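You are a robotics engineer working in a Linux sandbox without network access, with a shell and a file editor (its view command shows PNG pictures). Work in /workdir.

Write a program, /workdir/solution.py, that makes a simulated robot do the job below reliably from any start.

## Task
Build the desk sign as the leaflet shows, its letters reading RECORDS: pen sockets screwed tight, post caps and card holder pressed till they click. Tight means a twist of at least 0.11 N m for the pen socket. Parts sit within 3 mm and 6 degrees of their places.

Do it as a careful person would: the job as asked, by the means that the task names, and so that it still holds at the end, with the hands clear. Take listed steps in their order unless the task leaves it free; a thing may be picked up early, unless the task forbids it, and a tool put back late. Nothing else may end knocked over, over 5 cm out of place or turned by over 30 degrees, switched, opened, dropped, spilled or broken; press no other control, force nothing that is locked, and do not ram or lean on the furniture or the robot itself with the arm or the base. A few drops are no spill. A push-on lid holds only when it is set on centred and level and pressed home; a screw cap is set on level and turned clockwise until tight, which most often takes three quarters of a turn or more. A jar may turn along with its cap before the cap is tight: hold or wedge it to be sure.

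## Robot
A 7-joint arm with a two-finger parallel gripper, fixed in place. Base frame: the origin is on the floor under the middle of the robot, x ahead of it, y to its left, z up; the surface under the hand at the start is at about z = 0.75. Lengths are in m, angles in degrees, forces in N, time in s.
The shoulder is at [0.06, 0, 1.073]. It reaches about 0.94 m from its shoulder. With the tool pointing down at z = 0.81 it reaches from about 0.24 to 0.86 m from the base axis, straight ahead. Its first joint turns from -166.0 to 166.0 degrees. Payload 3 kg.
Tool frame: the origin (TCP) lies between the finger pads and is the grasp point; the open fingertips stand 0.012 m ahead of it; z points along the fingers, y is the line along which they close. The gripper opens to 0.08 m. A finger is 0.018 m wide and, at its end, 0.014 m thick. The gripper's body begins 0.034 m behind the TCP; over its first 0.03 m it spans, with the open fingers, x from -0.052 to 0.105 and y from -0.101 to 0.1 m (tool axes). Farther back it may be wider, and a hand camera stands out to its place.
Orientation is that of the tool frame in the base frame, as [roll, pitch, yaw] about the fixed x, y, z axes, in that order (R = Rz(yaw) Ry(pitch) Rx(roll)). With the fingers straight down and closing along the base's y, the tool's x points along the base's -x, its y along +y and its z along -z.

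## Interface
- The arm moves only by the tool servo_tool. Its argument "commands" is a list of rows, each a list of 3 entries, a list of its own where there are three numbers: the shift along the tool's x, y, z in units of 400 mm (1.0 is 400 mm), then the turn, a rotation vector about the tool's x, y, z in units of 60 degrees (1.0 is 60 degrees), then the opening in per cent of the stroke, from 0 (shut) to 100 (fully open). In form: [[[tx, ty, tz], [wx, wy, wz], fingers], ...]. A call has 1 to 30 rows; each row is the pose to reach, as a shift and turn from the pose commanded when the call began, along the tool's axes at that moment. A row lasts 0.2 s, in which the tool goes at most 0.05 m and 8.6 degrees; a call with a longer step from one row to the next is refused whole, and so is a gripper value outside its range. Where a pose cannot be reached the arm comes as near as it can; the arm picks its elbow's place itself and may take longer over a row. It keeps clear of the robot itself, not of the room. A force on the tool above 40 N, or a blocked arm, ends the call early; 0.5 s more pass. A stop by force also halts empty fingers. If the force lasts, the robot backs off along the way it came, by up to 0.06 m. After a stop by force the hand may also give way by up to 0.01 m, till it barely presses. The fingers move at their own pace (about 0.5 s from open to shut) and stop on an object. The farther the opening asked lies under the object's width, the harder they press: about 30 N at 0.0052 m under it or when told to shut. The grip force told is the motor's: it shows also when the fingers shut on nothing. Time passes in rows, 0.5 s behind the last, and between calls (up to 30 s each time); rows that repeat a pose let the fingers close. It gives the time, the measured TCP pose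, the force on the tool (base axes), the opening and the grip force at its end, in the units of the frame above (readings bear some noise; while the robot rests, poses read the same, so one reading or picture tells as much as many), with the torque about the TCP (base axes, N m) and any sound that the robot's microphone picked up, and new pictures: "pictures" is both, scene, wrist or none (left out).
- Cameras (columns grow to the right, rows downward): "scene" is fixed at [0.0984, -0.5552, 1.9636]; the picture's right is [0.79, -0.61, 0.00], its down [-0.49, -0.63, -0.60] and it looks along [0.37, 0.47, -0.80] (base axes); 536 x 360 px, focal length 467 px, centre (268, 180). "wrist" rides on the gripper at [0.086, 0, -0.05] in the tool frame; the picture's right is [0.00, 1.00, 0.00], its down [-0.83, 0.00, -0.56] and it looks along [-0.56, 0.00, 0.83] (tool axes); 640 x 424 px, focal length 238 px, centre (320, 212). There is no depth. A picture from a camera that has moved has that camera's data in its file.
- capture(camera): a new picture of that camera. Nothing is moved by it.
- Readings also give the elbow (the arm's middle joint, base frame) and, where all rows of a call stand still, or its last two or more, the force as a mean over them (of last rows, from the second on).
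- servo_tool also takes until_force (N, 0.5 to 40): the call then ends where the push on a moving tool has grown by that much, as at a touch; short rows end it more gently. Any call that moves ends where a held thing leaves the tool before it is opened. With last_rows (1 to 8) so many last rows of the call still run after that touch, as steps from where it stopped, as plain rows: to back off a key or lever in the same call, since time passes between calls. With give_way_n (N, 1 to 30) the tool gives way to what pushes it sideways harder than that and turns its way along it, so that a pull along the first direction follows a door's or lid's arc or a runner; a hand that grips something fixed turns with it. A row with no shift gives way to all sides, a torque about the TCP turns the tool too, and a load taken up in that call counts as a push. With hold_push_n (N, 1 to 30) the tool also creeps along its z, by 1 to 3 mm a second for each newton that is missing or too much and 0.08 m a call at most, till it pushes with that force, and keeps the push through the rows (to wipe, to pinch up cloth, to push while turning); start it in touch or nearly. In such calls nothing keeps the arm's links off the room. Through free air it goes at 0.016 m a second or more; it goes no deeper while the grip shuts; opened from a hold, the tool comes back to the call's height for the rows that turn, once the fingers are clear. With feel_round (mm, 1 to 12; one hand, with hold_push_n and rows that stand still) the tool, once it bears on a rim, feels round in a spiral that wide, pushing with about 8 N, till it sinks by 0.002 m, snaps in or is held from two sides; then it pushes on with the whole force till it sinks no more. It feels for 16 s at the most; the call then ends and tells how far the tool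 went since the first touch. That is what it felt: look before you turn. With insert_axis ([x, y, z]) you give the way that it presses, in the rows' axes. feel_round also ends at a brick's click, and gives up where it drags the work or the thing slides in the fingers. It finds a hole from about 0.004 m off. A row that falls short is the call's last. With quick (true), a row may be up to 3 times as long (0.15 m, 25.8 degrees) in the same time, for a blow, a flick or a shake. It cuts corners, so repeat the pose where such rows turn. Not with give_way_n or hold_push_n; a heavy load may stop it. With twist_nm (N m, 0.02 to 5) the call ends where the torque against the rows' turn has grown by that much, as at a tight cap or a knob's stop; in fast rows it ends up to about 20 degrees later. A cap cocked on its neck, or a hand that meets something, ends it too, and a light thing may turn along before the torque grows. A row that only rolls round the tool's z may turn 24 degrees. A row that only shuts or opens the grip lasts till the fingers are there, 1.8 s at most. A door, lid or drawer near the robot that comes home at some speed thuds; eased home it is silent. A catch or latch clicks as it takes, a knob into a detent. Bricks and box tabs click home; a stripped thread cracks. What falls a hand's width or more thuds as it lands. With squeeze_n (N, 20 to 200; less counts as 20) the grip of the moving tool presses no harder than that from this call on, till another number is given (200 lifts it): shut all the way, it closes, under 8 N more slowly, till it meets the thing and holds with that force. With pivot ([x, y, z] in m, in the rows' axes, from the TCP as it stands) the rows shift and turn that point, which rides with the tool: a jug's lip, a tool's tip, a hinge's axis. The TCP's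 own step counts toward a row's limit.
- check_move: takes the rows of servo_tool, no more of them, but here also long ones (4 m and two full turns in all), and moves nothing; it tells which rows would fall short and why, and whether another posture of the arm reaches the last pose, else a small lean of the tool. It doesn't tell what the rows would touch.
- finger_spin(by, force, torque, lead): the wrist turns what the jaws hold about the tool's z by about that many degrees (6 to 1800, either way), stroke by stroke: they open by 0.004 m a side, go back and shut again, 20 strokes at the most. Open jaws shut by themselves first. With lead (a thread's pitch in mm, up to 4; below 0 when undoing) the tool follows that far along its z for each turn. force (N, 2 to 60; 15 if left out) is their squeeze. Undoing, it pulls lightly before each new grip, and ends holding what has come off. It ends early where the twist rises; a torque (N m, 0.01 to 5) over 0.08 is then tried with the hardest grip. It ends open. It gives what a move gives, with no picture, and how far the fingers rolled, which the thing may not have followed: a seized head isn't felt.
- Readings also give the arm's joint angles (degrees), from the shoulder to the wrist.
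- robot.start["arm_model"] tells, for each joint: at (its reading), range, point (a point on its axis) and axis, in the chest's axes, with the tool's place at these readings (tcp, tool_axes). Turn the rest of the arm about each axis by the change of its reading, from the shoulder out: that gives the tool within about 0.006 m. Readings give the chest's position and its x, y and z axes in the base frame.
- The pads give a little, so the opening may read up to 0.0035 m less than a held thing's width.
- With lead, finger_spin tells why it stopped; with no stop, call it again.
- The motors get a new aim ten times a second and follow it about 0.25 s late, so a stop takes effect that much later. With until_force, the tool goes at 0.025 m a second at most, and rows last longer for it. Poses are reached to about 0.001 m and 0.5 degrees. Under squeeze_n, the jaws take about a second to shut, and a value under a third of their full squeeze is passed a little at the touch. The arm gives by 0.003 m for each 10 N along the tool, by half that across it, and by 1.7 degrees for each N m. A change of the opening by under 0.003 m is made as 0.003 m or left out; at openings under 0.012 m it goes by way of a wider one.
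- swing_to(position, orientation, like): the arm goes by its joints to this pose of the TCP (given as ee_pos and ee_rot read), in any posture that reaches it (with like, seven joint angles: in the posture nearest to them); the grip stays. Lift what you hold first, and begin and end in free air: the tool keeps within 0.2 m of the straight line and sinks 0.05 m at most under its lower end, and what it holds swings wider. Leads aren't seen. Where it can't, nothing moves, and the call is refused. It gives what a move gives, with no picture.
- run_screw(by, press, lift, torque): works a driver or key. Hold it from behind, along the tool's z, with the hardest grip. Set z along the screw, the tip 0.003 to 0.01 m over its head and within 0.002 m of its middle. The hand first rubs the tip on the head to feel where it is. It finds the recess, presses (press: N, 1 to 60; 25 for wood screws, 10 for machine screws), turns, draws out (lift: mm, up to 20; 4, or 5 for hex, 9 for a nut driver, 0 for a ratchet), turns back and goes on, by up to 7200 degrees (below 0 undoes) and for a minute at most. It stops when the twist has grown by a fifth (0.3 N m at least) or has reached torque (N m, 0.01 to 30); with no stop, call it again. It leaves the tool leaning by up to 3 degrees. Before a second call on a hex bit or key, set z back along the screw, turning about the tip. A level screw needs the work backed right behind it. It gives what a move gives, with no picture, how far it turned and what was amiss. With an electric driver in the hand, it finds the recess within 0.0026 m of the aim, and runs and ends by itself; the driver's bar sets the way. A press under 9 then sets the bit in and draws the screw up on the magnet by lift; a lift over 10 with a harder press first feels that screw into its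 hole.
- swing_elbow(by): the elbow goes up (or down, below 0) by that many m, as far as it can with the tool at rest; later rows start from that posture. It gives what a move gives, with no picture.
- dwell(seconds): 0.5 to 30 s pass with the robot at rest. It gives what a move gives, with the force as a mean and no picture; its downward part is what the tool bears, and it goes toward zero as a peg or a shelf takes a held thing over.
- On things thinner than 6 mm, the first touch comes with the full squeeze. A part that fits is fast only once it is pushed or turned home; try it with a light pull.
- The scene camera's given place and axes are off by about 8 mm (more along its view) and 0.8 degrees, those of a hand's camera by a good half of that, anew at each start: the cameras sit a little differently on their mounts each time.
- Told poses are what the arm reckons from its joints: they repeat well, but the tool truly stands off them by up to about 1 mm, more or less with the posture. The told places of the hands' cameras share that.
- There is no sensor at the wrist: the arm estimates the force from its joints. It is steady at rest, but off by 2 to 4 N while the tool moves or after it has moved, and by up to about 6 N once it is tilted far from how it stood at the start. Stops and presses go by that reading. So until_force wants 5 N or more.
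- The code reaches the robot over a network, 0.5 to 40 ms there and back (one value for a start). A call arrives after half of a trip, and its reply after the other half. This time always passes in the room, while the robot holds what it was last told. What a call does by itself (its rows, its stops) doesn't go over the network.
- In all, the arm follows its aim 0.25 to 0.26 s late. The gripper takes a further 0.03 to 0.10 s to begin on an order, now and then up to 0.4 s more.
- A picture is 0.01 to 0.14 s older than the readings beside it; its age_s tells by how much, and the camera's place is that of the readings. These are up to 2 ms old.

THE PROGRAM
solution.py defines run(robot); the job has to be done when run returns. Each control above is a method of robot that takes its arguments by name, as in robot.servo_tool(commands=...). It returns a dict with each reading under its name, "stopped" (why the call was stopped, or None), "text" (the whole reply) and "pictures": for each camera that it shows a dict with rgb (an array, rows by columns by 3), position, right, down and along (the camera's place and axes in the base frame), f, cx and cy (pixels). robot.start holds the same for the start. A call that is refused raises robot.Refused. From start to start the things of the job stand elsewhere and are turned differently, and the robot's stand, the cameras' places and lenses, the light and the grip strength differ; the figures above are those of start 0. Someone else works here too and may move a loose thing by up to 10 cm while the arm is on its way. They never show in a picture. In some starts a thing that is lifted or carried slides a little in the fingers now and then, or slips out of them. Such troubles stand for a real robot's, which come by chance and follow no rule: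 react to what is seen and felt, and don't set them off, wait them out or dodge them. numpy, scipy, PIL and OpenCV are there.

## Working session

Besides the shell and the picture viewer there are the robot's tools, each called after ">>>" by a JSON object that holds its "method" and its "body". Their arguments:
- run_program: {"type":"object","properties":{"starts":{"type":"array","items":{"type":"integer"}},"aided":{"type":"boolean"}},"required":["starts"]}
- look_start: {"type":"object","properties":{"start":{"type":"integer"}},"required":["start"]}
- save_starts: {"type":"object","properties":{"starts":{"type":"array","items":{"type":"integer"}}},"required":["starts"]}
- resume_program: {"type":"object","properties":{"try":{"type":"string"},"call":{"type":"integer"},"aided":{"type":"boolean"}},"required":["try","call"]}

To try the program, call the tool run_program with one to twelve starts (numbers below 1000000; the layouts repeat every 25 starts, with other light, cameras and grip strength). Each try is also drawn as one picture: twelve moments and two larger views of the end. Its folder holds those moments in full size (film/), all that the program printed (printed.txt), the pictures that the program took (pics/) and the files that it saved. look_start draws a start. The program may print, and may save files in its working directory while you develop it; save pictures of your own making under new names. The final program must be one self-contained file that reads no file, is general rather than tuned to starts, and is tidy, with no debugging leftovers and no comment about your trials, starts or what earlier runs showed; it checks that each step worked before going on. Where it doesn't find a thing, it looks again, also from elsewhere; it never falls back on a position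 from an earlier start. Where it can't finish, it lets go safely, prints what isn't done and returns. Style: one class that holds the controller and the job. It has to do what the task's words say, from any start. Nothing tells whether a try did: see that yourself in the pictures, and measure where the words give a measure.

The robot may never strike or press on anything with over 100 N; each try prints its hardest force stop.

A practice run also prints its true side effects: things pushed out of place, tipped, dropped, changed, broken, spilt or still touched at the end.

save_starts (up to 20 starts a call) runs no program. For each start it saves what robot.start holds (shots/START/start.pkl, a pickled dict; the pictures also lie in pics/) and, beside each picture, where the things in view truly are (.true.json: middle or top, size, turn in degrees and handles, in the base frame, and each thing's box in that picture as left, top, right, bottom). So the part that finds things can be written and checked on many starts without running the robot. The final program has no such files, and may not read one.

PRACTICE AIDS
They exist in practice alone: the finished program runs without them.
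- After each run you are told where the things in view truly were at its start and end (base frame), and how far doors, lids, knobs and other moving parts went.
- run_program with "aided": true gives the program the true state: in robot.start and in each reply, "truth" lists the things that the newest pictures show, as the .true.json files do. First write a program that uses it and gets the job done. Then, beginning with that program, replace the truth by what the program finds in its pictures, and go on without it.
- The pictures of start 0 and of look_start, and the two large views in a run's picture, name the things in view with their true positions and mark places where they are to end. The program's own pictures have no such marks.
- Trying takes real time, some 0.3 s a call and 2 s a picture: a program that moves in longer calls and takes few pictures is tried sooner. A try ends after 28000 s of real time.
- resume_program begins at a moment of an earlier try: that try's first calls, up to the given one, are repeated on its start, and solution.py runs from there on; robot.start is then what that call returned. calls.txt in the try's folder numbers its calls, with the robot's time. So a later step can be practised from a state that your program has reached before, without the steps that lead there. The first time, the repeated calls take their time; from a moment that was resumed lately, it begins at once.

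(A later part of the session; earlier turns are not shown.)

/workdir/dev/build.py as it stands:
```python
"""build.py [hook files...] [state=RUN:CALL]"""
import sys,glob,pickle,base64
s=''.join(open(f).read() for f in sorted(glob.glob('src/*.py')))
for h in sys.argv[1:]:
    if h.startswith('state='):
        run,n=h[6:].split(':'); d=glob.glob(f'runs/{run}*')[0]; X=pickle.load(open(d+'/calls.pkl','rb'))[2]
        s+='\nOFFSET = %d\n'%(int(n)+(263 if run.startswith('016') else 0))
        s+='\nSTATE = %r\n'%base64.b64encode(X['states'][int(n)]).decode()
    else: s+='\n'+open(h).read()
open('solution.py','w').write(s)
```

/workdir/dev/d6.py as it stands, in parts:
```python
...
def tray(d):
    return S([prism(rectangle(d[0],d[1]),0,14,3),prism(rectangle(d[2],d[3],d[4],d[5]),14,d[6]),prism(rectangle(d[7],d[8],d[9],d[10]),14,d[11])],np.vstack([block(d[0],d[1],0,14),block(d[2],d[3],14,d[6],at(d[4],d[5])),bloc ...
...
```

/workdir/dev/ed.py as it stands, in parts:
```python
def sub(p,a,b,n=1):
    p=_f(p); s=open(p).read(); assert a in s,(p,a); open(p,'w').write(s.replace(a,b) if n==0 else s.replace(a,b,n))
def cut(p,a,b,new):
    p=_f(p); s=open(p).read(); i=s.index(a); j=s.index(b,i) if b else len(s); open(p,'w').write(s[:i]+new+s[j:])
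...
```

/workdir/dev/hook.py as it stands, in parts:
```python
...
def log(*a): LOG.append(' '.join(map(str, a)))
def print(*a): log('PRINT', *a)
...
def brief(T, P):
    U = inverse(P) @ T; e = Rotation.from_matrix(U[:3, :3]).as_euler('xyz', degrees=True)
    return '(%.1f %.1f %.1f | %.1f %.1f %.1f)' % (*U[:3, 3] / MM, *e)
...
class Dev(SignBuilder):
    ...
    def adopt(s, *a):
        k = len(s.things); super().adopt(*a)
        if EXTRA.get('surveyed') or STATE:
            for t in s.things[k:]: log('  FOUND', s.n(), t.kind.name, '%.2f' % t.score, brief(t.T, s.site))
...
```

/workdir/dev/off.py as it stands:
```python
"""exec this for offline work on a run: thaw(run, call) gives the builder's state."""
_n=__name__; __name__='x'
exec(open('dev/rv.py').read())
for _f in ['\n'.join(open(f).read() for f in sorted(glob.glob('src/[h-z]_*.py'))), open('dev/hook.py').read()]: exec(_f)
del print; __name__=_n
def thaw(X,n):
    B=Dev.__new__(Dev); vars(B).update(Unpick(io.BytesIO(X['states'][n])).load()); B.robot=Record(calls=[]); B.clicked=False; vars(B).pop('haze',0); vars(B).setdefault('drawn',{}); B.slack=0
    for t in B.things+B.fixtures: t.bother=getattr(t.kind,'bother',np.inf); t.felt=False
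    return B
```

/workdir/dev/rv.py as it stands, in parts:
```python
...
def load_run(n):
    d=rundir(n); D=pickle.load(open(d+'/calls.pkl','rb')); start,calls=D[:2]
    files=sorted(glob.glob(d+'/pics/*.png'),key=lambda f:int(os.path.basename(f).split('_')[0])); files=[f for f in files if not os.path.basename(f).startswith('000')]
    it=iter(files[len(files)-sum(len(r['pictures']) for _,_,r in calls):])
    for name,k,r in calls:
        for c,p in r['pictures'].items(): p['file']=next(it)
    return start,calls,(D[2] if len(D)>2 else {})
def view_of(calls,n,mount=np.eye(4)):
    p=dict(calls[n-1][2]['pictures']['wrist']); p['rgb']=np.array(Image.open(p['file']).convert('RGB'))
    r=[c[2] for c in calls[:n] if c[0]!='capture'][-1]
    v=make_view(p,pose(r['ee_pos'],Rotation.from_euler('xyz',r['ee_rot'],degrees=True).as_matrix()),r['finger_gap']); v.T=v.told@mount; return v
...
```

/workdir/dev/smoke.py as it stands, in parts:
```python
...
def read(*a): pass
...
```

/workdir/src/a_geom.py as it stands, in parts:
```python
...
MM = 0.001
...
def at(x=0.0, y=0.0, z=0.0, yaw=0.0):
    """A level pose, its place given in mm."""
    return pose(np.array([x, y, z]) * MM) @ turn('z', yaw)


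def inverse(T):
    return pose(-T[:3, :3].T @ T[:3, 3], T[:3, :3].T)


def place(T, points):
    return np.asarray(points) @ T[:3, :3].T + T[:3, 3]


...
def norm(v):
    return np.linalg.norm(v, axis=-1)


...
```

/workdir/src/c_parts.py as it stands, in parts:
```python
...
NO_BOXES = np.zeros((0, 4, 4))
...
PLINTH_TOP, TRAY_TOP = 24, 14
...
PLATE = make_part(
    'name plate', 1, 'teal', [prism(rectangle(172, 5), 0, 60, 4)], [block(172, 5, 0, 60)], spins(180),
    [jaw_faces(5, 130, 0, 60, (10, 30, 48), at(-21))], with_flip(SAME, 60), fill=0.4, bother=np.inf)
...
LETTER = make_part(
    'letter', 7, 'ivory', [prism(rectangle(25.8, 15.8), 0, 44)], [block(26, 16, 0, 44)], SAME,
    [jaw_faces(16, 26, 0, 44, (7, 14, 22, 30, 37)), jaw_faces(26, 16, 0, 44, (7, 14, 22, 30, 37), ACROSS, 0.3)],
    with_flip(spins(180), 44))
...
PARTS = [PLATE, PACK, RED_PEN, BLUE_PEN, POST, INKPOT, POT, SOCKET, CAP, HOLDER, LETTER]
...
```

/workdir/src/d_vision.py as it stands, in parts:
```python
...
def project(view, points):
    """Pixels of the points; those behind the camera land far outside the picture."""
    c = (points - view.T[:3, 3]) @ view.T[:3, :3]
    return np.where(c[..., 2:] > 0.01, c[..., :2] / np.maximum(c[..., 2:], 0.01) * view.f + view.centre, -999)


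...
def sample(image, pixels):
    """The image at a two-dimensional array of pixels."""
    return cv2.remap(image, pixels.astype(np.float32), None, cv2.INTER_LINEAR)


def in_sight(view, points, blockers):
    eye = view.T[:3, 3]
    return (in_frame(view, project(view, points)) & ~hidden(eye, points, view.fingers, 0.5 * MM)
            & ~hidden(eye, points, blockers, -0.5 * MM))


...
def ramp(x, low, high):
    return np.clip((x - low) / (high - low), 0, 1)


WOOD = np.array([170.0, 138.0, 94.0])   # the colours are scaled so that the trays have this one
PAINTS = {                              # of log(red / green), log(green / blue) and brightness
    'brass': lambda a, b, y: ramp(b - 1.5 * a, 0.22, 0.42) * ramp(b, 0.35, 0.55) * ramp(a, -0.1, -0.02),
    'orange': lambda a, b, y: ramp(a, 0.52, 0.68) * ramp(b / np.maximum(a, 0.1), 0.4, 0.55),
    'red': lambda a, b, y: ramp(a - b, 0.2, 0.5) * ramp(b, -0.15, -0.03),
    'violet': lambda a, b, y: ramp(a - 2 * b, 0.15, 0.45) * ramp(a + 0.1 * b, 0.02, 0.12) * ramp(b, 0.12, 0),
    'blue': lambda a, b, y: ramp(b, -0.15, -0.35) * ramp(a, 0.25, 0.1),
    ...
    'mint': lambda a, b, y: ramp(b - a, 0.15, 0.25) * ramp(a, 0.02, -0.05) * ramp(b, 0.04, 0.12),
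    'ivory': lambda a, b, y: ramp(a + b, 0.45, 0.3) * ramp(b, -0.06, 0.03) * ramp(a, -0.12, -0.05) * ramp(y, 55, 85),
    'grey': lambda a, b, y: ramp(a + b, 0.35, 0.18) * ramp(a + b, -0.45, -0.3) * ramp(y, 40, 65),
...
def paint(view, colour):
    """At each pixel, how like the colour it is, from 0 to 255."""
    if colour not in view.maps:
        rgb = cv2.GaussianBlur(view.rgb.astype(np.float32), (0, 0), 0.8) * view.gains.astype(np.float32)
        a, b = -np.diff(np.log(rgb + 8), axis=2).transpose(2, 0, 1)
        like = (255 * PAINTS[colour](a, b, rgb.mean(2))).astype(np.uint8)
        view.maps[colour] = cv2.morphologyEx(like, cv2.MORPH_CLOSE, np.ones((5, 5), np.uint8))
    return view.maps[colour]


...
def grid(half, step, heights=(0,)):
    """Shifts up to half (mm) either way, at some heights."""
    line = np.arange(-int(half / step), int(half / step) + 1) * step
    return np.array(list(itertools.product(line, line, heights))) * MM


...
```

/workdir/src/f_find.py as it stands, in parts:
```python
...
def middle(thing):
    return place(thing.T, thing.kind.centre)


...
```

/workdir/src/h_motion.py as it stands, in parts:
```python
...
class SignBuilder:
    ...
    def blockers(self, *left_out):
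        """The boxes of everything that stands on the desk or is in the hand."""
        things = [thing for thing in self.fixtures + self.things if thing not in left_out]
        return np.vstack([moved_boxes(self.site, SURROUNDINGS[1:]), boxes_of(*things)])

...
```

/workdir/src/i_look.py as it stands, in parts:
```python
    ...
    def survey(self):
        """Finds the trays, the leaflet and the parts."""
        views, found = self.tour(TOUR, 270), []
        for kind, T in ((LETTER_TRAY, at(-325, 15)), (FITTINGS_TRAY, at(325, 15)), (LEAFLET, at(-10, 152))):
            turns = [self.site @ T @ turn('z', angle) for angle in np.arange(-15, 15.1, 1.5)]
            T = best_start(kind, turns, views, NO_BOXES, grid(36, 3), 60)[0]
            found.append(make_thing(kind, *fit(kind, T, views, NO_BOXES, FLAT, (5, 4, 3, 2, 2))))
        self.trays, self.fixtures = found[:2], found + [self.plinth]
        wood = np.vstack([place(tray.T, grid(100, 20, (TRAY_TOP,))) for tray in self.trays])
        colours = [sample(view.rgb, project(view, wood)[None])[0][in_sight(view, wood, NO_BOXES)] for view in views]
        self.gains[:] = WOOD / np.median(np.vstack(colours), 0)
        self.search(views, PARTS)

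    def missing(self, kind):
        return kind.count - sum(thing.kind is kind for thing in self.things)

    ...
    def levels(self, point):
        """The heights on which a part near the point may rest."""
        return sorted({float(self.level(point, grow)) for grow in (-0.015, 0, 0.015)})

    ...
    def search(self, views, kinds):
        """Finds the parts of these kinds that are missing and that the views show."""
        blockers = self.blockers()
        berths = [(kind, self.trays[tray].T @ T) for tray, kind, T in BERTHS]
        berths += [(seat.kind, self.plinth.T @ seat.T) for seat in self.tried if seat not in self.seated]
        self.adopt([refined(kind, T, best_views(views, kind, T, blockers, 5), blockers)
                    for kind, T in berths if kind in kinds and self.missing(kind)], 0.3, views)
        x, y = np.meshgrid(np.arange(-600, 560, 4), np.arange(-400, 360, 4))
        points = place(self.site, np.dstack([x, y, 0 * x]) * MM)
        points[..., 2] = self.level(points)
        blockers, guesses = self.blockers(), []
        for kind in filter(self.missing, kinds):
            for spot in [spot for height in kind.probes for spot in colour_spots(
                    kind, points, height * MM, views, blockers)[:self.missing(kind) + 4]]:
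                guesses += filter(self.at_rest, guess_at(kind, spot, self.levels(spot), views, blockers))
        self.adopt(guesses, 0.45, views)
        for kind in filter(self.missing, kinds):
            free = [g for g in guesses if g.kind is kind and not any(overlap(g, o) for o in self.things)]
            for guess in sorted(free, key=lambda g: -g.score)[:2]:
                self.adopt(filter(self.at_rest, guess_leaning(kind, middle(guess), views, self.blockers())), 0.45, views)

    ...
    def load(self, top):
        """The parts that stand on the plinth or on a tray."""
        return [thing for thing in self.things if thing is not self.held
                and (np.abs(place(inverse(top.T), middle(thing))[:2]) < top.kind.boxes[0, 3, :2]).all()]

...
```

View /workdir/v/a.png

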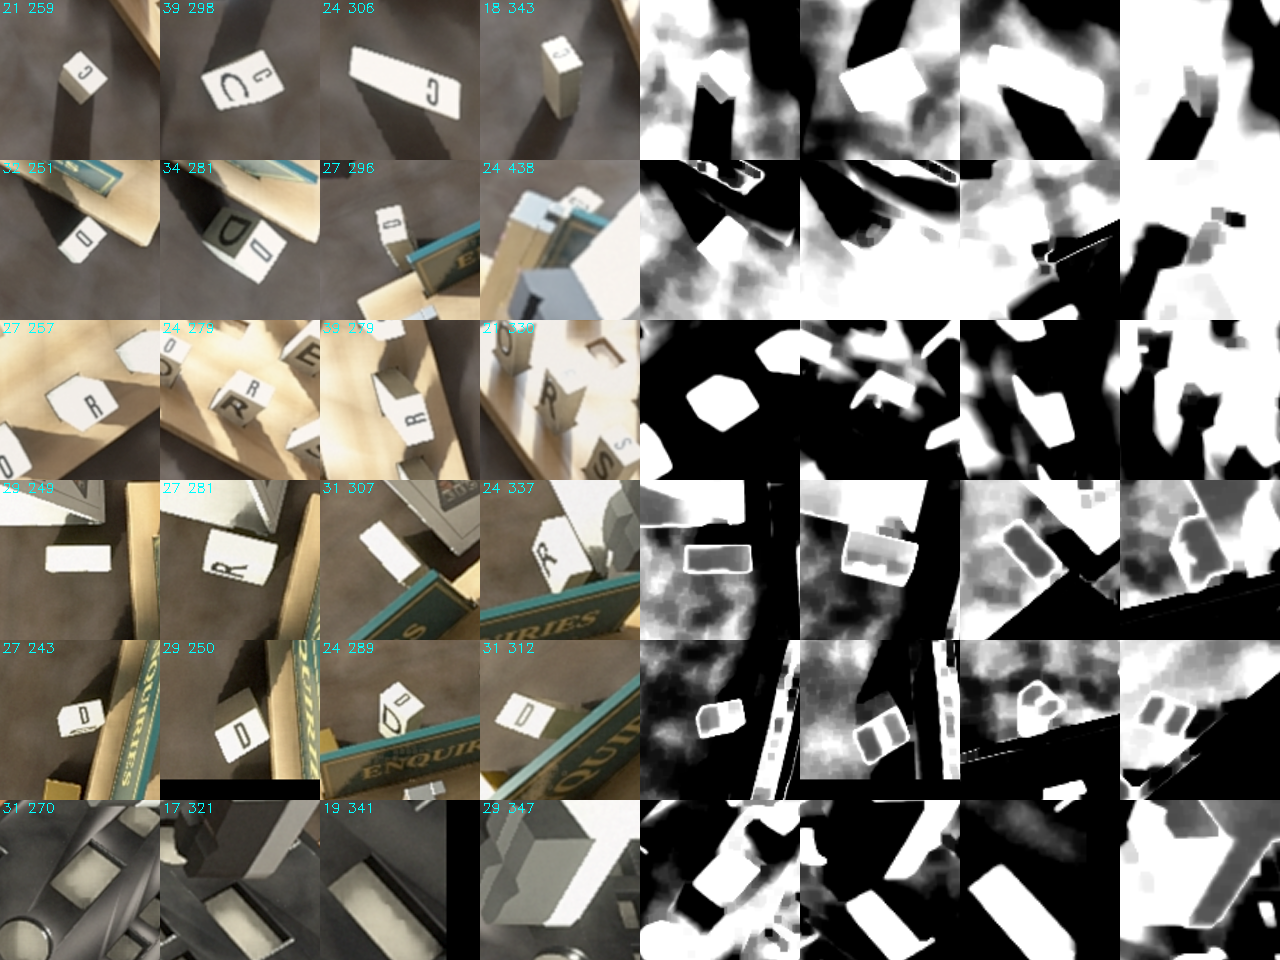

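```bash
cd /workdir && ls runs | tr '\n' ' ' | cut -c1-2500; cat > dev/t27.py <<'EOF'
"""t27.py RUN... : the desk's colour, and how much of it each paint takes"""
exec(open('dev/off.py').read())
for r in sys.argv[1:]:
    start,calls,X=load_run(r)
    if not X.get('states'): continue
    n0=min(X['states']); B=thaw(X,n0); P=B.site
    ns=[n for n in range(16,n0+1) if calls[n-1][0]=='capture' and 'wrist' in calls[n-1][2]['pictures']]
    x,y=np.meshgrid(np.arange(-450,450,10),np.arange(-300,-130,10)); pts=place(P,np.dstack([x,y,0*x]).reshape(-1,3)*MM)
    C=[];K={c:[] for c in PAINTS}; W=[]
    for n in ns:
        v=view_of(calls,n,B.mount); v.gains=B.gains; ok=in_sight(v,pts,B.blockers()); px=project(v,pts[ok])[None]
        if ok.sum()<5: continue
        C.append(sample(v.rgb,px)[0]*B.gains)
        for c in K: K[c].append(sample(paint(v,c),px)[0]/255)
        for t in B.things:
            if t.kind is LETTER and t.T[2,2]>.9:
                q=place(t.T,np.array([[10,0,44],[-10,0,44]])*MM); ok=in_sight(v,q,B.blockers(t))
                if ok.any(): W.append(sample(v.rgb,project(v,q[ok])[None])[0]*B.gains)
    def st(C):
        C=np.vstack(C); a,b=-np.diff(np.log(C+8),axis=1).T; y=C.mean(1); f=lambda z:np.percentile(z,[10,50,90])
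        return 'a %.2f %.2f %.2f b %.2f %.2f %.2f y %.0f %.0f %.0f'%(*f(a),*f(b),*f(y))
    print(r[4:],'gain',np.round(B.gains,2),'desk',st(C),'| top',st(W),{c[:3]:round(float(np.concatenate(k).mean()),1) for c,k in K.items() if np.concatenate(k).mean()>.1})
EOF
OMP_NUM_THREADS=1 python dev/t27.py $(ls runs | grep "^02[56]")
```

```text
003_start0 004_start0 005_start0 006_start0 006_start1 006_start10 006_start11 006_start2 006_start3 006_start4 006_start5 006_start6 006_start7 006_start8 006_start9 007_start13 007_start14 007_start15 007_start16 007_start17 007_start18 007_start19 007_start20 007_start21 007_start22 007_start23 007_start24 008_start3 009_start3 010_start3 011_start3 012_start3 013_start14 014_start14 015_start1 015_start7 016_start1 017_start1 018_start1 018_start12 018_start4 019_start12 020_start12 021_start12 022_start0 022_start12 022_start2 022_start4 023_start0 024_start0 025_start25 025_start27 025_start28 025_start29 025_start30 025_start31 025_start33 025_start34 025_start35 025_start36 025_start38 025_start40 026_start26 026_start32 026_start37 026_start39 026_start41 026_start42 026_start43 026_start44 026_start45 026_start46 026_start60 026_start65 
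start25 gain [0.91 0.87 0.9 ] desk a 0.12 0.15 0.18 b 0.14 0.18 0.21 y 47 60 72 | top a 0.01 0.02 0.04 b -0.03 0.00 0.07 y 203 220 227 {'ivo': 0.2, 'gre': 0.1, 'ste': 0.2}
start27 gain [0.98 0.94 0.91] desk a 0.10 0.15 0.19 b 0.12 0.17 0.22 y 43 54 64 | top a 0.03 0.04 0.04 b 0.03 0.05 0.09 y 228 238 240 {'gre': 0.2, 'ste': 0.1}
start28 gain [0.95 0.92 0.94] desk a 0.14 0.17 0.19 b 0.13 0.17 0.20 y 44 53 61 | top a 0.03 0.03 0.03 b -0.02 0.02 0.06 y 230 235 239 {}
start29 gain [1.09 1.07 1.02] desk a 0.13 0.15 0.18 b 0.15 0.18 0.22 y 45 56 67 | top a 0.02 0.02 0.03 b 0.05 0.12 0.16 y 238 256 269 {'ivo': 0.1, 'gre': 0.1, 'ste': 0.2}
start30 gain [0.94 0.95 0.94] desk a 0.12 0.15 0.18 b 0.12 0.16 0.19 y 44 54 65 | top a -0.00 0.00 0.02 b 0.01 0.05 0.08 y 226 236 240 {'gre': 0.2, 'ste': 0.2}
start31 gain [0.99 0.99 0.98] desk a 0.11 0.15 0.19 b 0.13 0.17 0.22 y 40 48 55 | top a -0.01 0.01 0.02 b 0.07 0.11 0.13 y 204 227 245 {}
start33 gain [0.94 0.89 0.81] desk a 0.13 0.16 0.19 b 0.14 0.17 0.20 y 43 51 61 | top a 0.04 0.05 0.06 b 0.09 0.11 0.16 y 199 221 225 {}
start34 gain [1.02 1.05 1.08] desk a 0.12 0.16 0.20 b 0.12 0.17 0.21 y 40 54 63 | top a -0.02 0.01 0.03 b 0.06 0.10 0.11 y 223 248 255 {'gre': 0.1, 'ste': 0.1}
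start35 gain [1.21 1.31 1.34] desk a 0.13 0.16 0.19 b 0.14 0.18 0.22 y 39 51 66 | top a -0.01 0.02 0.02 b 0.08 0.12 0.14 y 197 232 255 {'ste': 0.1}
start36 gain [0.88 0.85 0.76] desk a 0.11 0.14 0.17 b 0.13 0.16 0.19 y 39 55 68 | top a 0.03 0.03 0.04 b 0.11 0.11 0.16 y 174 210 211 {'ivo': 0.1, 'gre': 0.2, 'ste': 0.2}
start38 gain [0.95 0.93 0.91] desk a 0.12 0.15 0.18 b 0.13 0.17 0.20 y 42 50 60 | top a 0.02 0.02 0.03 b 0.02 0.09 0.14 y 217 232 237 {'gre': 0.1, 'ste': 0.1}
start40 gain [1.05 0.98 0.94] desk a 0.14 0.17 0.20 b 0.16 0.19 0.23 y 41 52 62 | top a 0.03 0.05 0.06 b 0.09 0.15 0.17 y 210 227 243 {}
start26 gain [1.1  1.09 1.13] desk a 0.14 0.17 0.20 b 0.16 0.20 0.24 y 44 55 71 | top a 0.01 0.02 0.03 b -0.03 0.04 0.12 y 222 254 277 {'ivo': 0.1, 'ste': 0.2}
start32 gain [1.11 1.06 1.02] desk a 0.12 0.16 0.19 b 0.12 0.16 0.21 y 41 51 61 | top a 0.03 0.04 0.04 b 0.08 0.11 0.14 y 222 242 262 {'gre': 0.1}
start37 gain [1.08 1.04 0.99] desk a 0.12 0.15 0.18 b 0.14 0.18 0.22 y 45 54 64 | top a 0.03 0.04 0.04 b 0.07 0.11 0.14 y 228 240 252 {'gre': 0.1, 'ste': 0.1}
start39 gain [1.16 1.14 1.03] desk a 0.09 0.13 0.16 b 0.14 0.18 0.22 y 61 76 95 | top a 0.02 0.04 0.04 b 0.12 0.12 0.13 y 258 267 278 {'ivo': 0.6, 'gre': 0.3, 'ste': 0.6}
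start41 gain [0.99 0.95 0.95] desk a 0.14 0.17 0.20 b 0.14 0.17 0.21 y 38 51 62 | top a 0.01 0.03 0.04 b 0.07 0.11 0.13 y 189 224 238 {}
start42 gain [1.1  1.06 1.01] desk a 0.13 0.16 0.18 b 0.15 0.18 0.21 y 41 48 56 | top a 0.03 0.03 0.04 b 0.12 0.15 0.16 y 207 233 252 {}
start43 gain [0.92 0.88 0.85] desk a 0.12 0.17 0.20 b 0.12 0.18 0.22 y 39 52 77 | top a 0.04 0.05 0.05 b 0.05 0.10 0.15 y 169 210 222 {'ivo': 0.1, 'gre': 0.1, 'ste': 0.2}
start44 gain [0.99 1.01 1.06] desk a 0.14 0.17 0.20 b 0.12 0.16 0.20 y 37 53 65 | top a -0.00 0.03 0.03 b 0.08 0.10 0.12 y 167 230 245 {'gre': 0.1, 'ste': 0.1}
start45 gain [1.1  1.16 1.22] desk a 0.13 0.16 0.19 b 0.15 0.19 0.23 y 35 53 63 | top a -0.01 0.01 0.02 b 0.09 0.12 0.14 y 181 231 254 {}
start46 gain [0.99 0.97 0.95] desk a 0.12 0.15 0.18 b 0.13 0.17 0.21 y 43 56 67 | top a 0.02 0.04 0.05 b 0.02 0.08 0.12 y 219 237 246 {'ivo': 0.1, 'gre': 0.1, 'ste': 0.2}
start60 gain [0.92 0.93 0.94] desk a 0.14 0.17 0.20 b 0.12 0.16 0.20 y 41 52 61 | top a -0.01 0.00 0.04 b 0.01 0.08 0.12 y 215 227 235 {'gre': 0.1}
start65 gain [1.02 1.04 1.  ] desk a 0.13 0.16 0.19 b 0.15 0.18 0.22 y 43 52 61 | top a -0.01 -0.01 0.02 b 0.05 0.10 0.14 y 229 249 259 {}
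```

```bash
cd /workdir && cat dev/ed.py && python - <<'EOF'
exec(open('dev/ed.py').read())
sub('d',"""WOOD = np.array([170.0, 138.0, 94.0])   # the colours are scaled so that the trays have this one
""","""WOOD = np.array([170.0, 138.0, 94.0])   # the colours are scaled so that the trays have this one,
DESK_SHADE = 55                         # or less where the desk would then be brighter than this
""")
sub('d',"ramp(a + b, 0.45, 0.3) * ramp(b, -0.06, 0.03) * ramp(a, -0.12, -0.05) * ramp(y, 55, 85)","ramp(a + b, 0.45, 0.3) * ramp(b, -0.08, 0.0) * ramp(a, -0.12, -0.05) * ramp(y, 58, 88)")
sub('d',"""        a, b = -np.diff(np.log(rgb + 8), axis=2).transpose(2, 0, 1)
""","""        rgb = np.minimum(rgb, np.float32(255 * view.gains.min()))
        a, b = -np.diff(np.log(rgb + 8), axis=2).transpose(2, 0, 1)
""")
cut('i',"        wood = np.vstack([place(tray.T","        self.search(views, PARTS)","""        self.balance(views)
""")
sub('i',"    def missing(self, kind):","""    def balance(self, views):
        \"\"\"Takes the camera's colour cast and brightness from the trays and the desk.\"\"\"
        def colour(points):
            return np.median(np.vstack([sample(view.rgb, project(view, points)[None])[0][in_sight(view, points, NO_BOXES)]
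                                        for view in views]), 0)
        self.gains[:] = WOOD / colour(np.vstack([place(tray.T, grid(100, 20, (TRAY_TOP,))) for tray in self.trays]))
        desk = place(self.site @ at(0, -210), grid(80, 10) * [5, 1, 1])
        self.gains *= min(DESK_SHADE / (self.gains * colour(desk)).mean(), 1)

    def missing(self, kind):""")
EOF
sed -n 36,62p src/i_look.py
cat > dev/t28.py <<'EOF'
"""t28.py RUN... : the survey's search again, against the truth"""
exec(open('dev/off.py').read())
import json
for r in sys.argv[1:]:
    start,calls,X=load_run(r); n0=min(X['states']); B=thaw(X,n0); P=B.site; lay=int(r.split('start')[1])%25
    views=[view_of(calls,n,B.mount) for n in range(16,n0+1) if calls[n-1][0]=='capture' and 'wrist' in calls[n-1][2]['pictures']]
    for v in views: v.gains=B.gains
    B.things=[]; B.balance(views); t0=time.time(); B.search(views,PARTS)
    tr=json.load(open(f'shots/{lay}/pics/000_scene.true.json'))['things']; C=np.array([t['centre'] for t in tr])
    print(r,'%.0fs'%(time.time()-t0),'missing',[(k.name,B.missing(k)) for k in PARTS if B.missing(k)],'odd',[(t.kind.name,'%.2f'%t.score,brief(t.T,P)) for t in B.things if norm(C-middle(t)).min()>.007],'low',[(t.kind.name,'%.2f'%t.score) for t in B.things if t.score<.55 and t.kind not in (PLATE,)],flush=True)
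EOF
L=($(ls runs | grep "^02[56]")); (OMP_NUM_THREADS=1 python dev/t28.py ${L[@]:0:12} > /tmp/a.txt 2>&1 &); OMP_NUM_THREADS=1 python dev/t28.py ${L[@]:12} ; sleep 15; cat /tmp/a.txt
```

```text
def sub(p,a,b,n=1):
    p=_f(p); s=open(p).read(); assert a in s,(p,a); open(p,'w').write(s.replace(a,b) if n==0 else s.replace(a,b,n))
def cut(p,a,b,new):
    p=_f(p); s=open(p).read(); i=s.index(a); j=s.index(b,i) if b else len(s); open(p,'w').write(s[:i]+new+s[j:])
def _f(p):
    import glob
    return glob.glob(f'/workdir/src/{p}_*.py')[0] if len(p)==1 else '/workdir/'+p

    def survey(self):
        """Finds the trays, the leaflet and the parts."""
        views, found = self.tour(TOUR, 270), []
        for kind, T in ((LETTER_TRAY, at(-325, 15)), (FITTINGS_TRAY, at(325, 15)), (LEAFLET, at(-10, 152))):
            turns = [self.site @ T @ turn('z', angle) for angle in np.arange(-15, 15.1, 1.5)]
            T = best_start(kind, turns, views, NO_BOXES, grid(36, 3), 60)[0]
            found.append(make_thing(kind, *fit(kind, T, views, NO_BOXES, FLAT, (5, 4, 3, 2, 2))))
        self.trays, self.fixtures = found[:2], found + [self.plinth]
        self.balance(views)
        self.search(views, PARTS)

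    def balance(self, views):
        """Takes the camera's colour cast and brightness from the trays and the desk."""
        def colour(points):
            return np.median(np.vstack([sample(view.rgb, project(view, points)[None])[0][in_sight(view, points, NO_BOXES)]
                                        for view in views]), 0)
        self.gains[:] = WOOD / colour(np.vstack([place(tray.T, grid(100, 20, (TRAY_TOP,))) for tray in self.trays]))
        desk = place(self.site @ at(0, -210), grid(80, 10) * [5, 1, 1])
        self.gains *= min(DESK_SHADE / (self.gains * colour(desk)).mean(), 1)

    def missing(self, kind):
        return kind.count - sum(thing.kind is kind for thing in self.things)

    def adopt(self, guesses, least, views):
        """Takes the best of the guesses for true, as far as such parts are missing; what was wrong before counts less."""
        guesses = list(guesses)
026_start26 22s missing [] odd [('pen socket', '0.84', '(306.3 42.1 24.9 | 90.0 0.0 -97.7)'), ('post cap', '0.75', '(-242.8 54.6 14.0 | -0.0 -0.0 105.7)'), ('post cap', '0.72', '(-405.1 155.1 -0.0 | -0.0 0.0 93.1)'), ('card holder', '0.68', '(287.6 -74.7 14.0 | 0.0 0.0 110.2)'), ('pen socket', '0.54', '(271.9 144.2 10.9 | 90.0 0.0 159.1)'), ('letter', '0.48', '(-72.1 -4.7 22.4 | -5.0 -1.2 91.5)')] low [('pen socket', '0.54'), ('letter', '0.48')]
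026_start32 17s missing [] odd [('post cap', '0.77', '(-432.5 -1.1 14.0 | -0.0 -0.0 86.9)'), ('post cap', '0.76', '(-296.7 63.7 14.0 | -0.0 -0.0 108.7)'), ('pen socket', '0.74', '(243.2 53.7 24.9 | 90.0 -0.0 100.6)'), ('card holder', '0.69', '(212.0 -13.1 14.0 | 0.0 0.0 -134.9)'), ('pen socket', '0.65', '(223.1 22.6 24.9 | 90.0 0.0 -167.5)')] low []
026_start37 17s missing [] odd [('pen socket', '0.77', '(448.7 7.1 24.9 | 90.0 0.0 -116.2)'), ('post cap', '0.74', '(-262.9 65.2 14.0 | -0.0 0.0 163.2)'), ('card holder', '0.70', '(290.5 -21.5 14.0 | -0.0 0.0 148.2)'), ('pen socket', '0.67', '(338.2 137.4 10.9 | 90.0 -0.0 90.2)'), ('post cap', '0.59', '(-345.7 146.7 1.4 | 19.7 3.7 173.2)')] low []
026_start39 29s missing [('letter', 1)] odd [('post cap', '0.74', '(-201.1 -17.0 14.0 | -0.0 0.0 118.5)'), ('card holder', '0.72', '(219.9 10.3 14.0 | 0.0 0.0 177.4)'), ('post cap', '0.72', '(-432.2 8.0 14.0 | -0.0 0.0 147.7)'), ('pen socket', '0.70', '(257.1 41.9 24.9 | 90.0 0.0 -120.5)'), ('pen socket', '0.62', '(345.4 -8.2 24.9 | 90.0 0.0 147.4)')] low [('letter', '0.52'), ('letter', '0.46')]
026_start41 19s missing [] odd [('post cap', '0.85', '(-221.0 6.4 14.0 | 0.0 -0.0 94.6)'), ('pen socket', '0.81', '(418.7 17.6 24.9 | 90.0 -0.0 165.8)'), ('post cap', '0.81', '(-327.9 13.0 14.0 | -0.0 -0.0 166.1)'), ('pen socket', '0.76', '(245.7 49.9 24.9 | 90.0 0.0 -97.7)'), ('card holder', '0.67', '(213.4 -30.9 14.0 | 0.0 -0.0 -158.3)')] low []
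026_start42 20s missing [] odd [('post cap', '0.81', '(-406.7 156.6 -0.0 | -0.0 -0.0 107.4)'), ('post cap', '0.78', '(-436.9 19.8 14.0 | -0.0 -0.0 141.4)'), ('pen socket', '0.78', '(398.3 160.9 10.9 | 90.0 0.0 -143.7)'), ('pen socket', '0.70', '(293.1 141.0 10.9 | 90.0 0.0 -180.0)'), ('card holder', '0.61', '(272.7 7.2 14.0 | -0.0 -0.0 114.0)')] low []
026_start43 28s missing [] odd [('pen socket', '0.74', '(420.8 155.2 10.9 | 90.0 -0.0 -178.7)'), ('post cap', '0.74', '(-329.4 160.5 0.0 | 0.0 -0.0 136.2)'), ('pen socket', '0.71', '(221.0 -9.6 24.9 | 90.0 -0.0 -177.6)'), ('card holder', '0.60', '(267.0 -97.5 14.0 | 0.0 0.0 87.2)'), ('post cap', '0.53', '(-208.9 121.9 14.0 | -0.0 -0.0 152.3)')] low [('post cap', '0.53')]
026_start44 20s missing [] odd [('post cap', '0.77', '(-323.4 50.0 14.0 | 0.0 -0.0 135.4)'), ('post cap', '0.77', '(-200.9 46.3 14.0 | 0.0 -0.0 165.4)'), ('pen socket', '0.76', '(209.3 187.3 10.9 | 90.0 -0.0 102.3)'), ('pen socket', '0.73', '(375.7 50.7 24.9 | 90.0 -0.0 -109.4)'), ('card holder', '0.65', '(231.3 -83.4 14.0 | -0.0 -0.0 -127.2)')] low [('blue pen', '0.50')]
026_start45 19s missing [] odd [('post cap', '0.78', '(-224.4 17.4 14.0 | 0.0 0.0 154.2)'), ('pen socket', '0.72', '(404.3 186.7 10.9 | 90.0 0.0 -129.1)'), ('post cap', '0.72', '(-216.5 69.2 14.0 | 0.0 0.0 161.0)'), ('card holder', '0.66', '(230.8 -112.8 14.0 | 0.0 0.0 151.9)'), ('pen socket', '0.61', '(229.2 168.0 10.9 | 90.0 0.0 96.8)')] low [('blue pen', '0.53')]
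026_start46 30s missing [] odd [('pen socket', '0.78', '(259.6 153.7 10.9 | 90.0 -0.0 -104.4)'), ('post cap', '0.73', '(-234.9 63.3 14.0 | -0.0 0.0 90.3)'), ('post cap', '0.72', '(-204.9 122.3 14.0 | -0.0 0.0 127.1)'), ('pen socket', '0.70', '(296.9 204.5 10.9 | 90.0 0.0 102.0)'), ('card holder', '0.58', '(387.9 -73.4 14.0 | 0.0 0.0 -144.9)')] low []
026_start60 22s missing [] odd [('post cap', '0.78', '(-201.6 6.3 14.0 | -0.0 0.0 112.7)'), ('post cap', '0.77', '(-270.9 56.4 14.0 | -0.0 0.0 136.1)'), ('pen socket', '0.67', '(263.8 171.3 10.9 | 90.0 0.0 -151.0)'), ('card holder', '0.66', '(205.4 -29.6 14.0 | 0.0 0.0 -130.6)'), ('pen socket', '0.51', '(199.4 162.4 10.9 | 90.0 0.0 112.5)')] low [('pen socket', '0.51')]
026_start65 17s missing [] odd [('post cap', '0.81', '(-217.9 -8.1 14.0 | -0.0 0.0 106.7)'), ('pen socket', '0.74', '(334.8 184.9 10.9 | 90.0 0.0 -148.6)'), ('card holder', '0.71', '(228.9 -29.0 14.0 | 0.0 0.0 168.8)'), ('post cap', '0.66', '(-380.6 18.1 14.0 | -0.0 0.0 93.9)'), ('pen socket', '0.64', '(204.2 182.4 10.9 | 90.0 0.0 131.3)')] low []
025_start25 22s missing [] odd [('post cap', '0.71', '(-217.4 29.7 14.0 | 0.0 0.0 168.1)'), ('post cap', '0.70', '(-436.4 153.8 -0.0 | -0.0 0.0 98.9)'), ('pen socket', '0.69', '(290.3 169.6 10.9 | 90.0 0.0 117.7)'), ('pen socket', '0.66', '(260.2 201.2 10.9 | 90.0 0.0 98.9)'), ('card holder', '0.64', '(403.8 -91.5 14.0 | -0.0 0.0 95.0)')] low [('letter', '0.53')]
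025_start27 18s missing [] odd [('post cap', '0.79', '(-332.1 54.0 14.0 | -0.0 0.0 155.8)'), ('post cap', '0.74', '(-337.5 145.8 -0.0 | -0.0 0.0 115.9)'), ('pen socket', '0.74', '(291.0 148.5 10.9 | 90.0 -0.0 114.8)'), ('pen socket', '0.74', '(320.2 12.5 24.9 | 90.0 0.0 151.4)'), ('card holder', '0.63', '(215.3 -25.2 14.0 | 0.0 -0.0 106.0)')] low []
025_start28 17s missing [] odd [('post cap', '0.79', '(-205.8 36.3 14.0 | 0.0 -0.0 125.2)'), ('pen socket', '0.78', '(306.9 5.5 24.9 | 90.0 -0.0 96.9)'), ('post cap', '0.73', '(-210.7 -18.4 14.0 | 0.0 -0.0 120.5)'), ('pen socket', '0.70', '(239.5 17.9 24.9 | 90.0 -0.0 179.2)'), ('card holder', '0.68', '(268.4 -86.0 14.0 | 0.0 -0.0 173.6)')] low []
025_start29 22s missing [] odd [('pen socket', '0.80', '(281.8 14.2 24.9 | 90.0 0.0 -113.3)'), ('post cap', '0.77', '(-228.5 41.9 14.0 | -0.0 0.0 169.7)'), ('card holder', '0.65', '(271.9 -57.9 14.0 | 0.0 0.0 -119.0)'), ('pen socket', '0.64', '(281.5 202.6 10.9 | 90.0 -0.0 101.5)'), ('post cap', '0.60', '(-377.7 164.0 12.5 | 90.0 0.0 147.8)')] low [('post', '0.53')]
025_start30 19s missing [] odd [('card holder', '0.82', '(215.9 -129.2 15.0 | 90.0 -0.0 -5.1)'), ('pen socket', '0.77', '(229.6 151.4 10.9 | 90.0 0.0 -170.5)'), ('post cap', '0.76', '(-285.5 30.9 14.0 | -0.0 0.0 166.7)'), ('post cap', '0.74', '(-432.0 -3.6 14.0 | -0.0 0.0 134.8)'), ('pen socket', '0.71', '(192.4 3.5 24.9 | 90.0 0.0 133.7)')] low []
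025_start31 32s missing [] odd [('pen socket', '0.68', '(443.8 171.2 10.9 | 90.0 0.0 -113.5)'), ('pen socket', '0.66', '(301.4 174.5 10.9 | 90.0 0.0 -149.9)'), ('post cap', '0.66', '(-299.7 80.4 14.0 | -0.0 -0.0 93.7)'), ('post cap', '0.61', '(-213.3 47.4 14.0 | -0.0 0.0 150.5)'), ('card holder', '0.57', '(279.9 -96.8 14.0 | 0.0 0.0 -160.5)')] low [('blue pen', '0.53')]
025_start33 25s missing [] odd [('post cap', '0.79', '(-211.0 43.4 14.0 | -0.0 0.0 142.3)'), ('pen socket', '0.79', '(343.7 -10.1 24.9 | 90.0 0.0 161.3)'), ('post cap', '0.72', '(-437.6 13.8 14.0 | -0.0 0.0 149.7)'), ('pen socket', '0.69', '(287.8 193.8 10.9 | 90.0 0.0 97.5)'), ('card holder', '0.60', '(276.3 0.1 14.0 | 0.0 0.0 -148.8)')] low [('post', '0.52')]
025_start34 20s missing [] odd [('post cap', '0.82', '(-435.5 164.3 -0.0 | -0.0 0.0 85.0)'), ('pen socket', '0.77', '(246.0 194.5 10.9 | 90.0 0.0 112.1)'), ('pen socket', '0.72', '(287.6 10.2 24.9 | 90.0 0.0 122.7)'), ('post cap', '0.71', '(-291.5 63.2 14.0 | -0.0 0.0 123.4)'), ('card holder', '0.66', '(215.3 -51.7 14.0 | 0.0 0.0 98.8)')] low []
025_start35 19s missing [] odd [('post cap', '0.75', '(-201.3 6.6 14.0 | -0.0 -0.0 112.9)'), ('post cap', '0.73', '(-270.6 56.7 14.0 | -0.0 0.0 135.7)'), ('card holder', '0.71', '(205.3 -29.8 14.0 | -0.0 0.0 -131.0)'), ('pen socket', '0.70', '(263.7 171.1 10.9 | 90.0 0.0 -150.8)'), ('pen socket', '0.53', '(199.5 162.0 10.9 | 90.0 0.0 113.8)')] low [('pen socket', '0.53')]
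025_start36 23s missing [] odd [('pen socket', '0.77', '(271.6 -7.5 24.9 | 90.0 -0.0 162.9)'), ('post cap', '0.74', '(-287.2 37.7 14.0 | 0.0 -0.0 121.6)'), ('post cap', '0.72', '(-340.5 -34.2 14.0 | 0.0 0.0 84.9)'), ('card holder', '0.70', '(202.8 -25.2 14.0 | -0.0 -0.0 173.1)'), ('pen socket', '0.65', '(407.3 66.7 24.9 | 90.0 0.0 92.2)')] low []
025_start38 23s missing [] odd [('pen socket', '0.79', '(284.3 40.3 24.9 | 90.0 0.0 115.8)'), ('post cap', '0.78', '(-203.0 66.0 14.0 | -0.0 0.0 148.5)'), ('post cap', '0.70', '(-279.8 65.3 14.0 | 0.0 0.0 172.1)'), ('card holder', '0.70', '(231.7 -22.0 14.0 | -0.0 0.0 94.4)'), ('pen socket', '0.70', '(220.4 165.5 10.9 | 90.0 0.0 151.3)')] low [('letter', '0.53')]
025_start40 18s missing [] odd [('pen socket', '0.76', '(334.5 183.7 10.9 | 90.0 -0.0 -149.5)'), ('post cap', '0.73', '(-380.4 18.5 14.0 | -0.0 0.0 94.8)'), ('post cap', '0.70', '(-217.3 -7.6 14.0 | -0.0 0.0 107.6)'), ('pen socket', '0.67', '(203.9 181.8 10.9 | 90.0 0.0 130.0)'), ('card holder', '0.65', '(229.0 -30.0 14.0 | 0.0 0.0 168.8)')] low [('inkpot', '0.54')]
```

```bash
cd /workdir && sed -i "s/if norm(C-middle(t)).min()>.007\]/if norm(C-middle(t)).min()>.007 and t.kind not in (SOCKET,CAP,HOLDER)]/" dev/t28.py && cat > dev/t29.py <<'EOF'
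exec(open('dev/off.py').read())
for r in sys.argv[1:]:
    start,calls,X=load_run(r); n0=min(X['states']); B=thaw(X,n0); P=B.site
    views=[view_of(calls,n,B.mount) for n in range(16,n0+1) if calls[n-1][0]=='capture' and 'wrist' in calls[n-1][2]['pictures']]
    for v in views: v.gains=B.gains
    B.things=[]; B.balance(views); print(B.gains)
    cs,ga=colour_spots,guess_at
    def colour_spots(kind,*a):
        r=cs(kind,*a)
        if kind is LETTER: print('spots',np.round(place(inverse(P),r[:14])/MM)[:,:2].tolist())
        return r
    def guess_at(kind,spot,*a):
        r=ga(kind,spot,*a)
        if kind is LETTER: print('  at',np.round(place(inverse(P),spot)/MM),[(brief(t.T,P),'%.2f'%t.score) for t in r])
        return r
    B.search(views,PARTS); colour_spots,guess_at=cs,ga
EOF
OMP_NUM_THREADS=1 python dev/t29.py 026_start26 026_start39
```

```text
[1.09268586 1.08684262 1.1283085 ]
spots [[280.0, -64.0], [-60.0, -16.0], [-132.0, -8.0], [-224.0, -152.0], [-484.0, 172.0], [-256.0, 164.0], [-600.0, 136.0], [-228.0, 304.0], [-232.0, 252.0], [348.0, -24.0], [-512.0, 216.0], [-348.0, 152.0], [20.0, -16.0], [-468.0, 280.0]]
  at [280. -64.  21.] [('(279.5 -59.9 14.0 | 0.0 0.0 -159.8)', '0.28'), ('(291.8 -93.8 22.0 | 90.0 0.0 -160.2)', '0.33'), ('(287.5 -95.3 27.0 | -117.3 90.0 -7.2)', '0.26')]
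  at [-60. -16.  31.] [('(-71.0 -5.8 24.0 | -0.0 0.0 90.3)', '0.29'), ('(-76.2 -7.8 28.9 | 87.4 7.9 87.6)', '0.35'), ('(-24.7 -16.4 37.0 | -167.4 90.0 8.6)', '0.30')]
  at [-132.   -8.   31.] [('(-137.1 -5.5 24.0 | 0.0 0.0 -110.0)', '0.11'), ('(-148.2 -20.1 32.0 | 90.0 0.0 179.9)', '0.10')]
  at [-224. -152.    7.] [('(-224.5 -158.8 -0.0 | 0.0 0.0 -108.9)', '0.69')]
  at [-484.  172.    7.] [('(-472.1 139.7 10.3 | 90.8 11.4 -120.3)', '0.19')]
  at [-256.  164.    7.] [('(-253.2 152.5 13.0 | -68.5 90.0 22.0)', '0.63')]
  at [-600.  136.    7.] [('(-600.2 125.0 10.8 | 90.6 -3.2 92.9)', '0.14'), ('(-591.1 154.4 15.8 | -112.4 83.3 73.5)', '0.08')]
[0.85548001 0.83792957 0.75892745]
spots [[204.0, 16.0], [-228.0, -168.0], [-128.0, -8.0], [-368.0, -12.0], [-56.0, -12.0], [32.0, -20.0], [-508.0, 100.0], [-416.0, 168.0], [-212.0, 124.0], [-504.0, 56.0], [-484.0, 172.0], [-36.0, -376.0], [-336.0, -28.0], [-232.0, 32.0]]
  at [204.  16.  21.] [('(198.7 7.3 0.0 | 0.0 -0.0 -100.0)', '0.23'), ('(199.6 16.5 22.0 | 90.0 0.0 88.9)', '0.27'), ('(241.6 -6.3 27.0 | -172.1 90.0 -10.2)', '0.23')]
  at [-228. -168.    7.] [('(-225.5 -169.3 -0.0 | 0.0 0.0 -168.1)', '0.78')]
  at [-128.   -8.   31.] [('(-136.8 -7.2 24.0 | -0.0 0.0 99.6)', '0.08'), ('(-161.8 -9.3 32.0 | 90.0 0.0 91.2)', '0.12')]
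  at [-368.  -12.   21.] [('(-387.8 -26.0 22.0 | 90.0 0.0 89.8)', '0.09'), ('(-328.0 -2.9 27.0 | 173.9 90.0 -3.5)', '0.17')]
  at [-56. -12.  31.] [('(-71.4 -3.5 23.3 | -1.1 -3.4 91.6)', '0.19'), ('(-70.2 -8.9 32.0 | 90.0 0.0 92.6)', '0.22'), ('(-24.7 -15.3 37.0 | 165.7 90.0 -17.9)', '0.16')]
  at [ 32. -20.  31.] [('(30.4 -7.1 24.0 | 0.0 0.0 -99.5)', '0.11'), ('(-8.6 -8.2 32.0 | 90.0 0.0 91.1)', '0.14'), ('(46.8 -9.0 37.0 | 160.8 90.0 -12.0)', '0.14')]
```

```bash
cd /workdir && python - <<'EOF'
exec(open('dev/ed.py').read())
cut('i',"            for spot in [spot for height in kind.probes","        self.adopt(guesses, 0.45, views)","""            spots = itertools.chain(*zip(*(colour_spots(kind, points, height * MM, views, blockers) for height in kind.probes)))
            for count, spot in enumerate(itertools.islice(spots, 20), 1):
                guesses += filter(self.at_rest, guess_at(kind, spot, self.levels(spot), views, blockers))
                good = {tuple(np.round(middle(g) / 0.02)) for g in guesses if g.kind is kind and g.score > 0.55}
                if count >= self.missing(kind) + 3 and len(good) >= self.missing(kind):
                    break
""")
EOF
L=($(ls runs | grep "^02[56]")); (OMP_NUM_THREADS=1 python dev/t28.py ${L[@]:0:12} > /tmp/a.txt 2>&1 &); OMP_NUM_THREADS=1 python dev/t28.py ${L[@]:12} ; sleep 15; cat /tmp/a.txt
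```

```text
026_start26 19s missing [] odd [] low [('pen socket', '0.54')]
026_start32 20s missing [] odd [] low []
026_start37 21s missing [] odd [] low []
026_start39 18s missing [] odd [] low [('letter', '0.52'), ('letter', '0.46')]
026_start41 24s missing [] odd [] low []
026_start42 23s missing [] odd [] low []
026_start43 17s missing [] odd [] low [('post cap', '0.53')]
026_start44 17s missing [] odd [] low [('blue pen', '0.50')]
026_start45 22s missing [] odd [] low [('blue pen', '0.53')]
026_start46 23s missing [] odd [] low []
026_start60 19s missing [] odd [] low [('pen socket', '0.51')]
026_start65 17s missing [] odd [] low []
025_start25 19s missing [] odd [] low [('letter', '0.53')]
025_start27 24s missing [] odd [] low []
025_start28 20s missing [] odd [] low []
025_start29 17s missing [] odd [] low [('post', '0.53')]
025_start30 24s missing [] odd [] low []
025_start31 34s missing [] odd [] low [('blue pen', '0.53')]
025_start33 18s missing [] odd [] low [('post', '0.52')]
025_start34 21s missing [] odd [] low []
025_start35 23s missing [] odd [] low [('pen socket', '0.53')]
025_start36 18s missing [] odd [] low []
025_start38 17s missing [] odd [] low [('letter', '0.53')]
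025_start40 22s missing [] odd [] low [('inkpot', '0.54')]
```

```bash
cd /workdir && python dev/build.py dev/hook.py && python -c "import solution"
```

```text
(no output)
```

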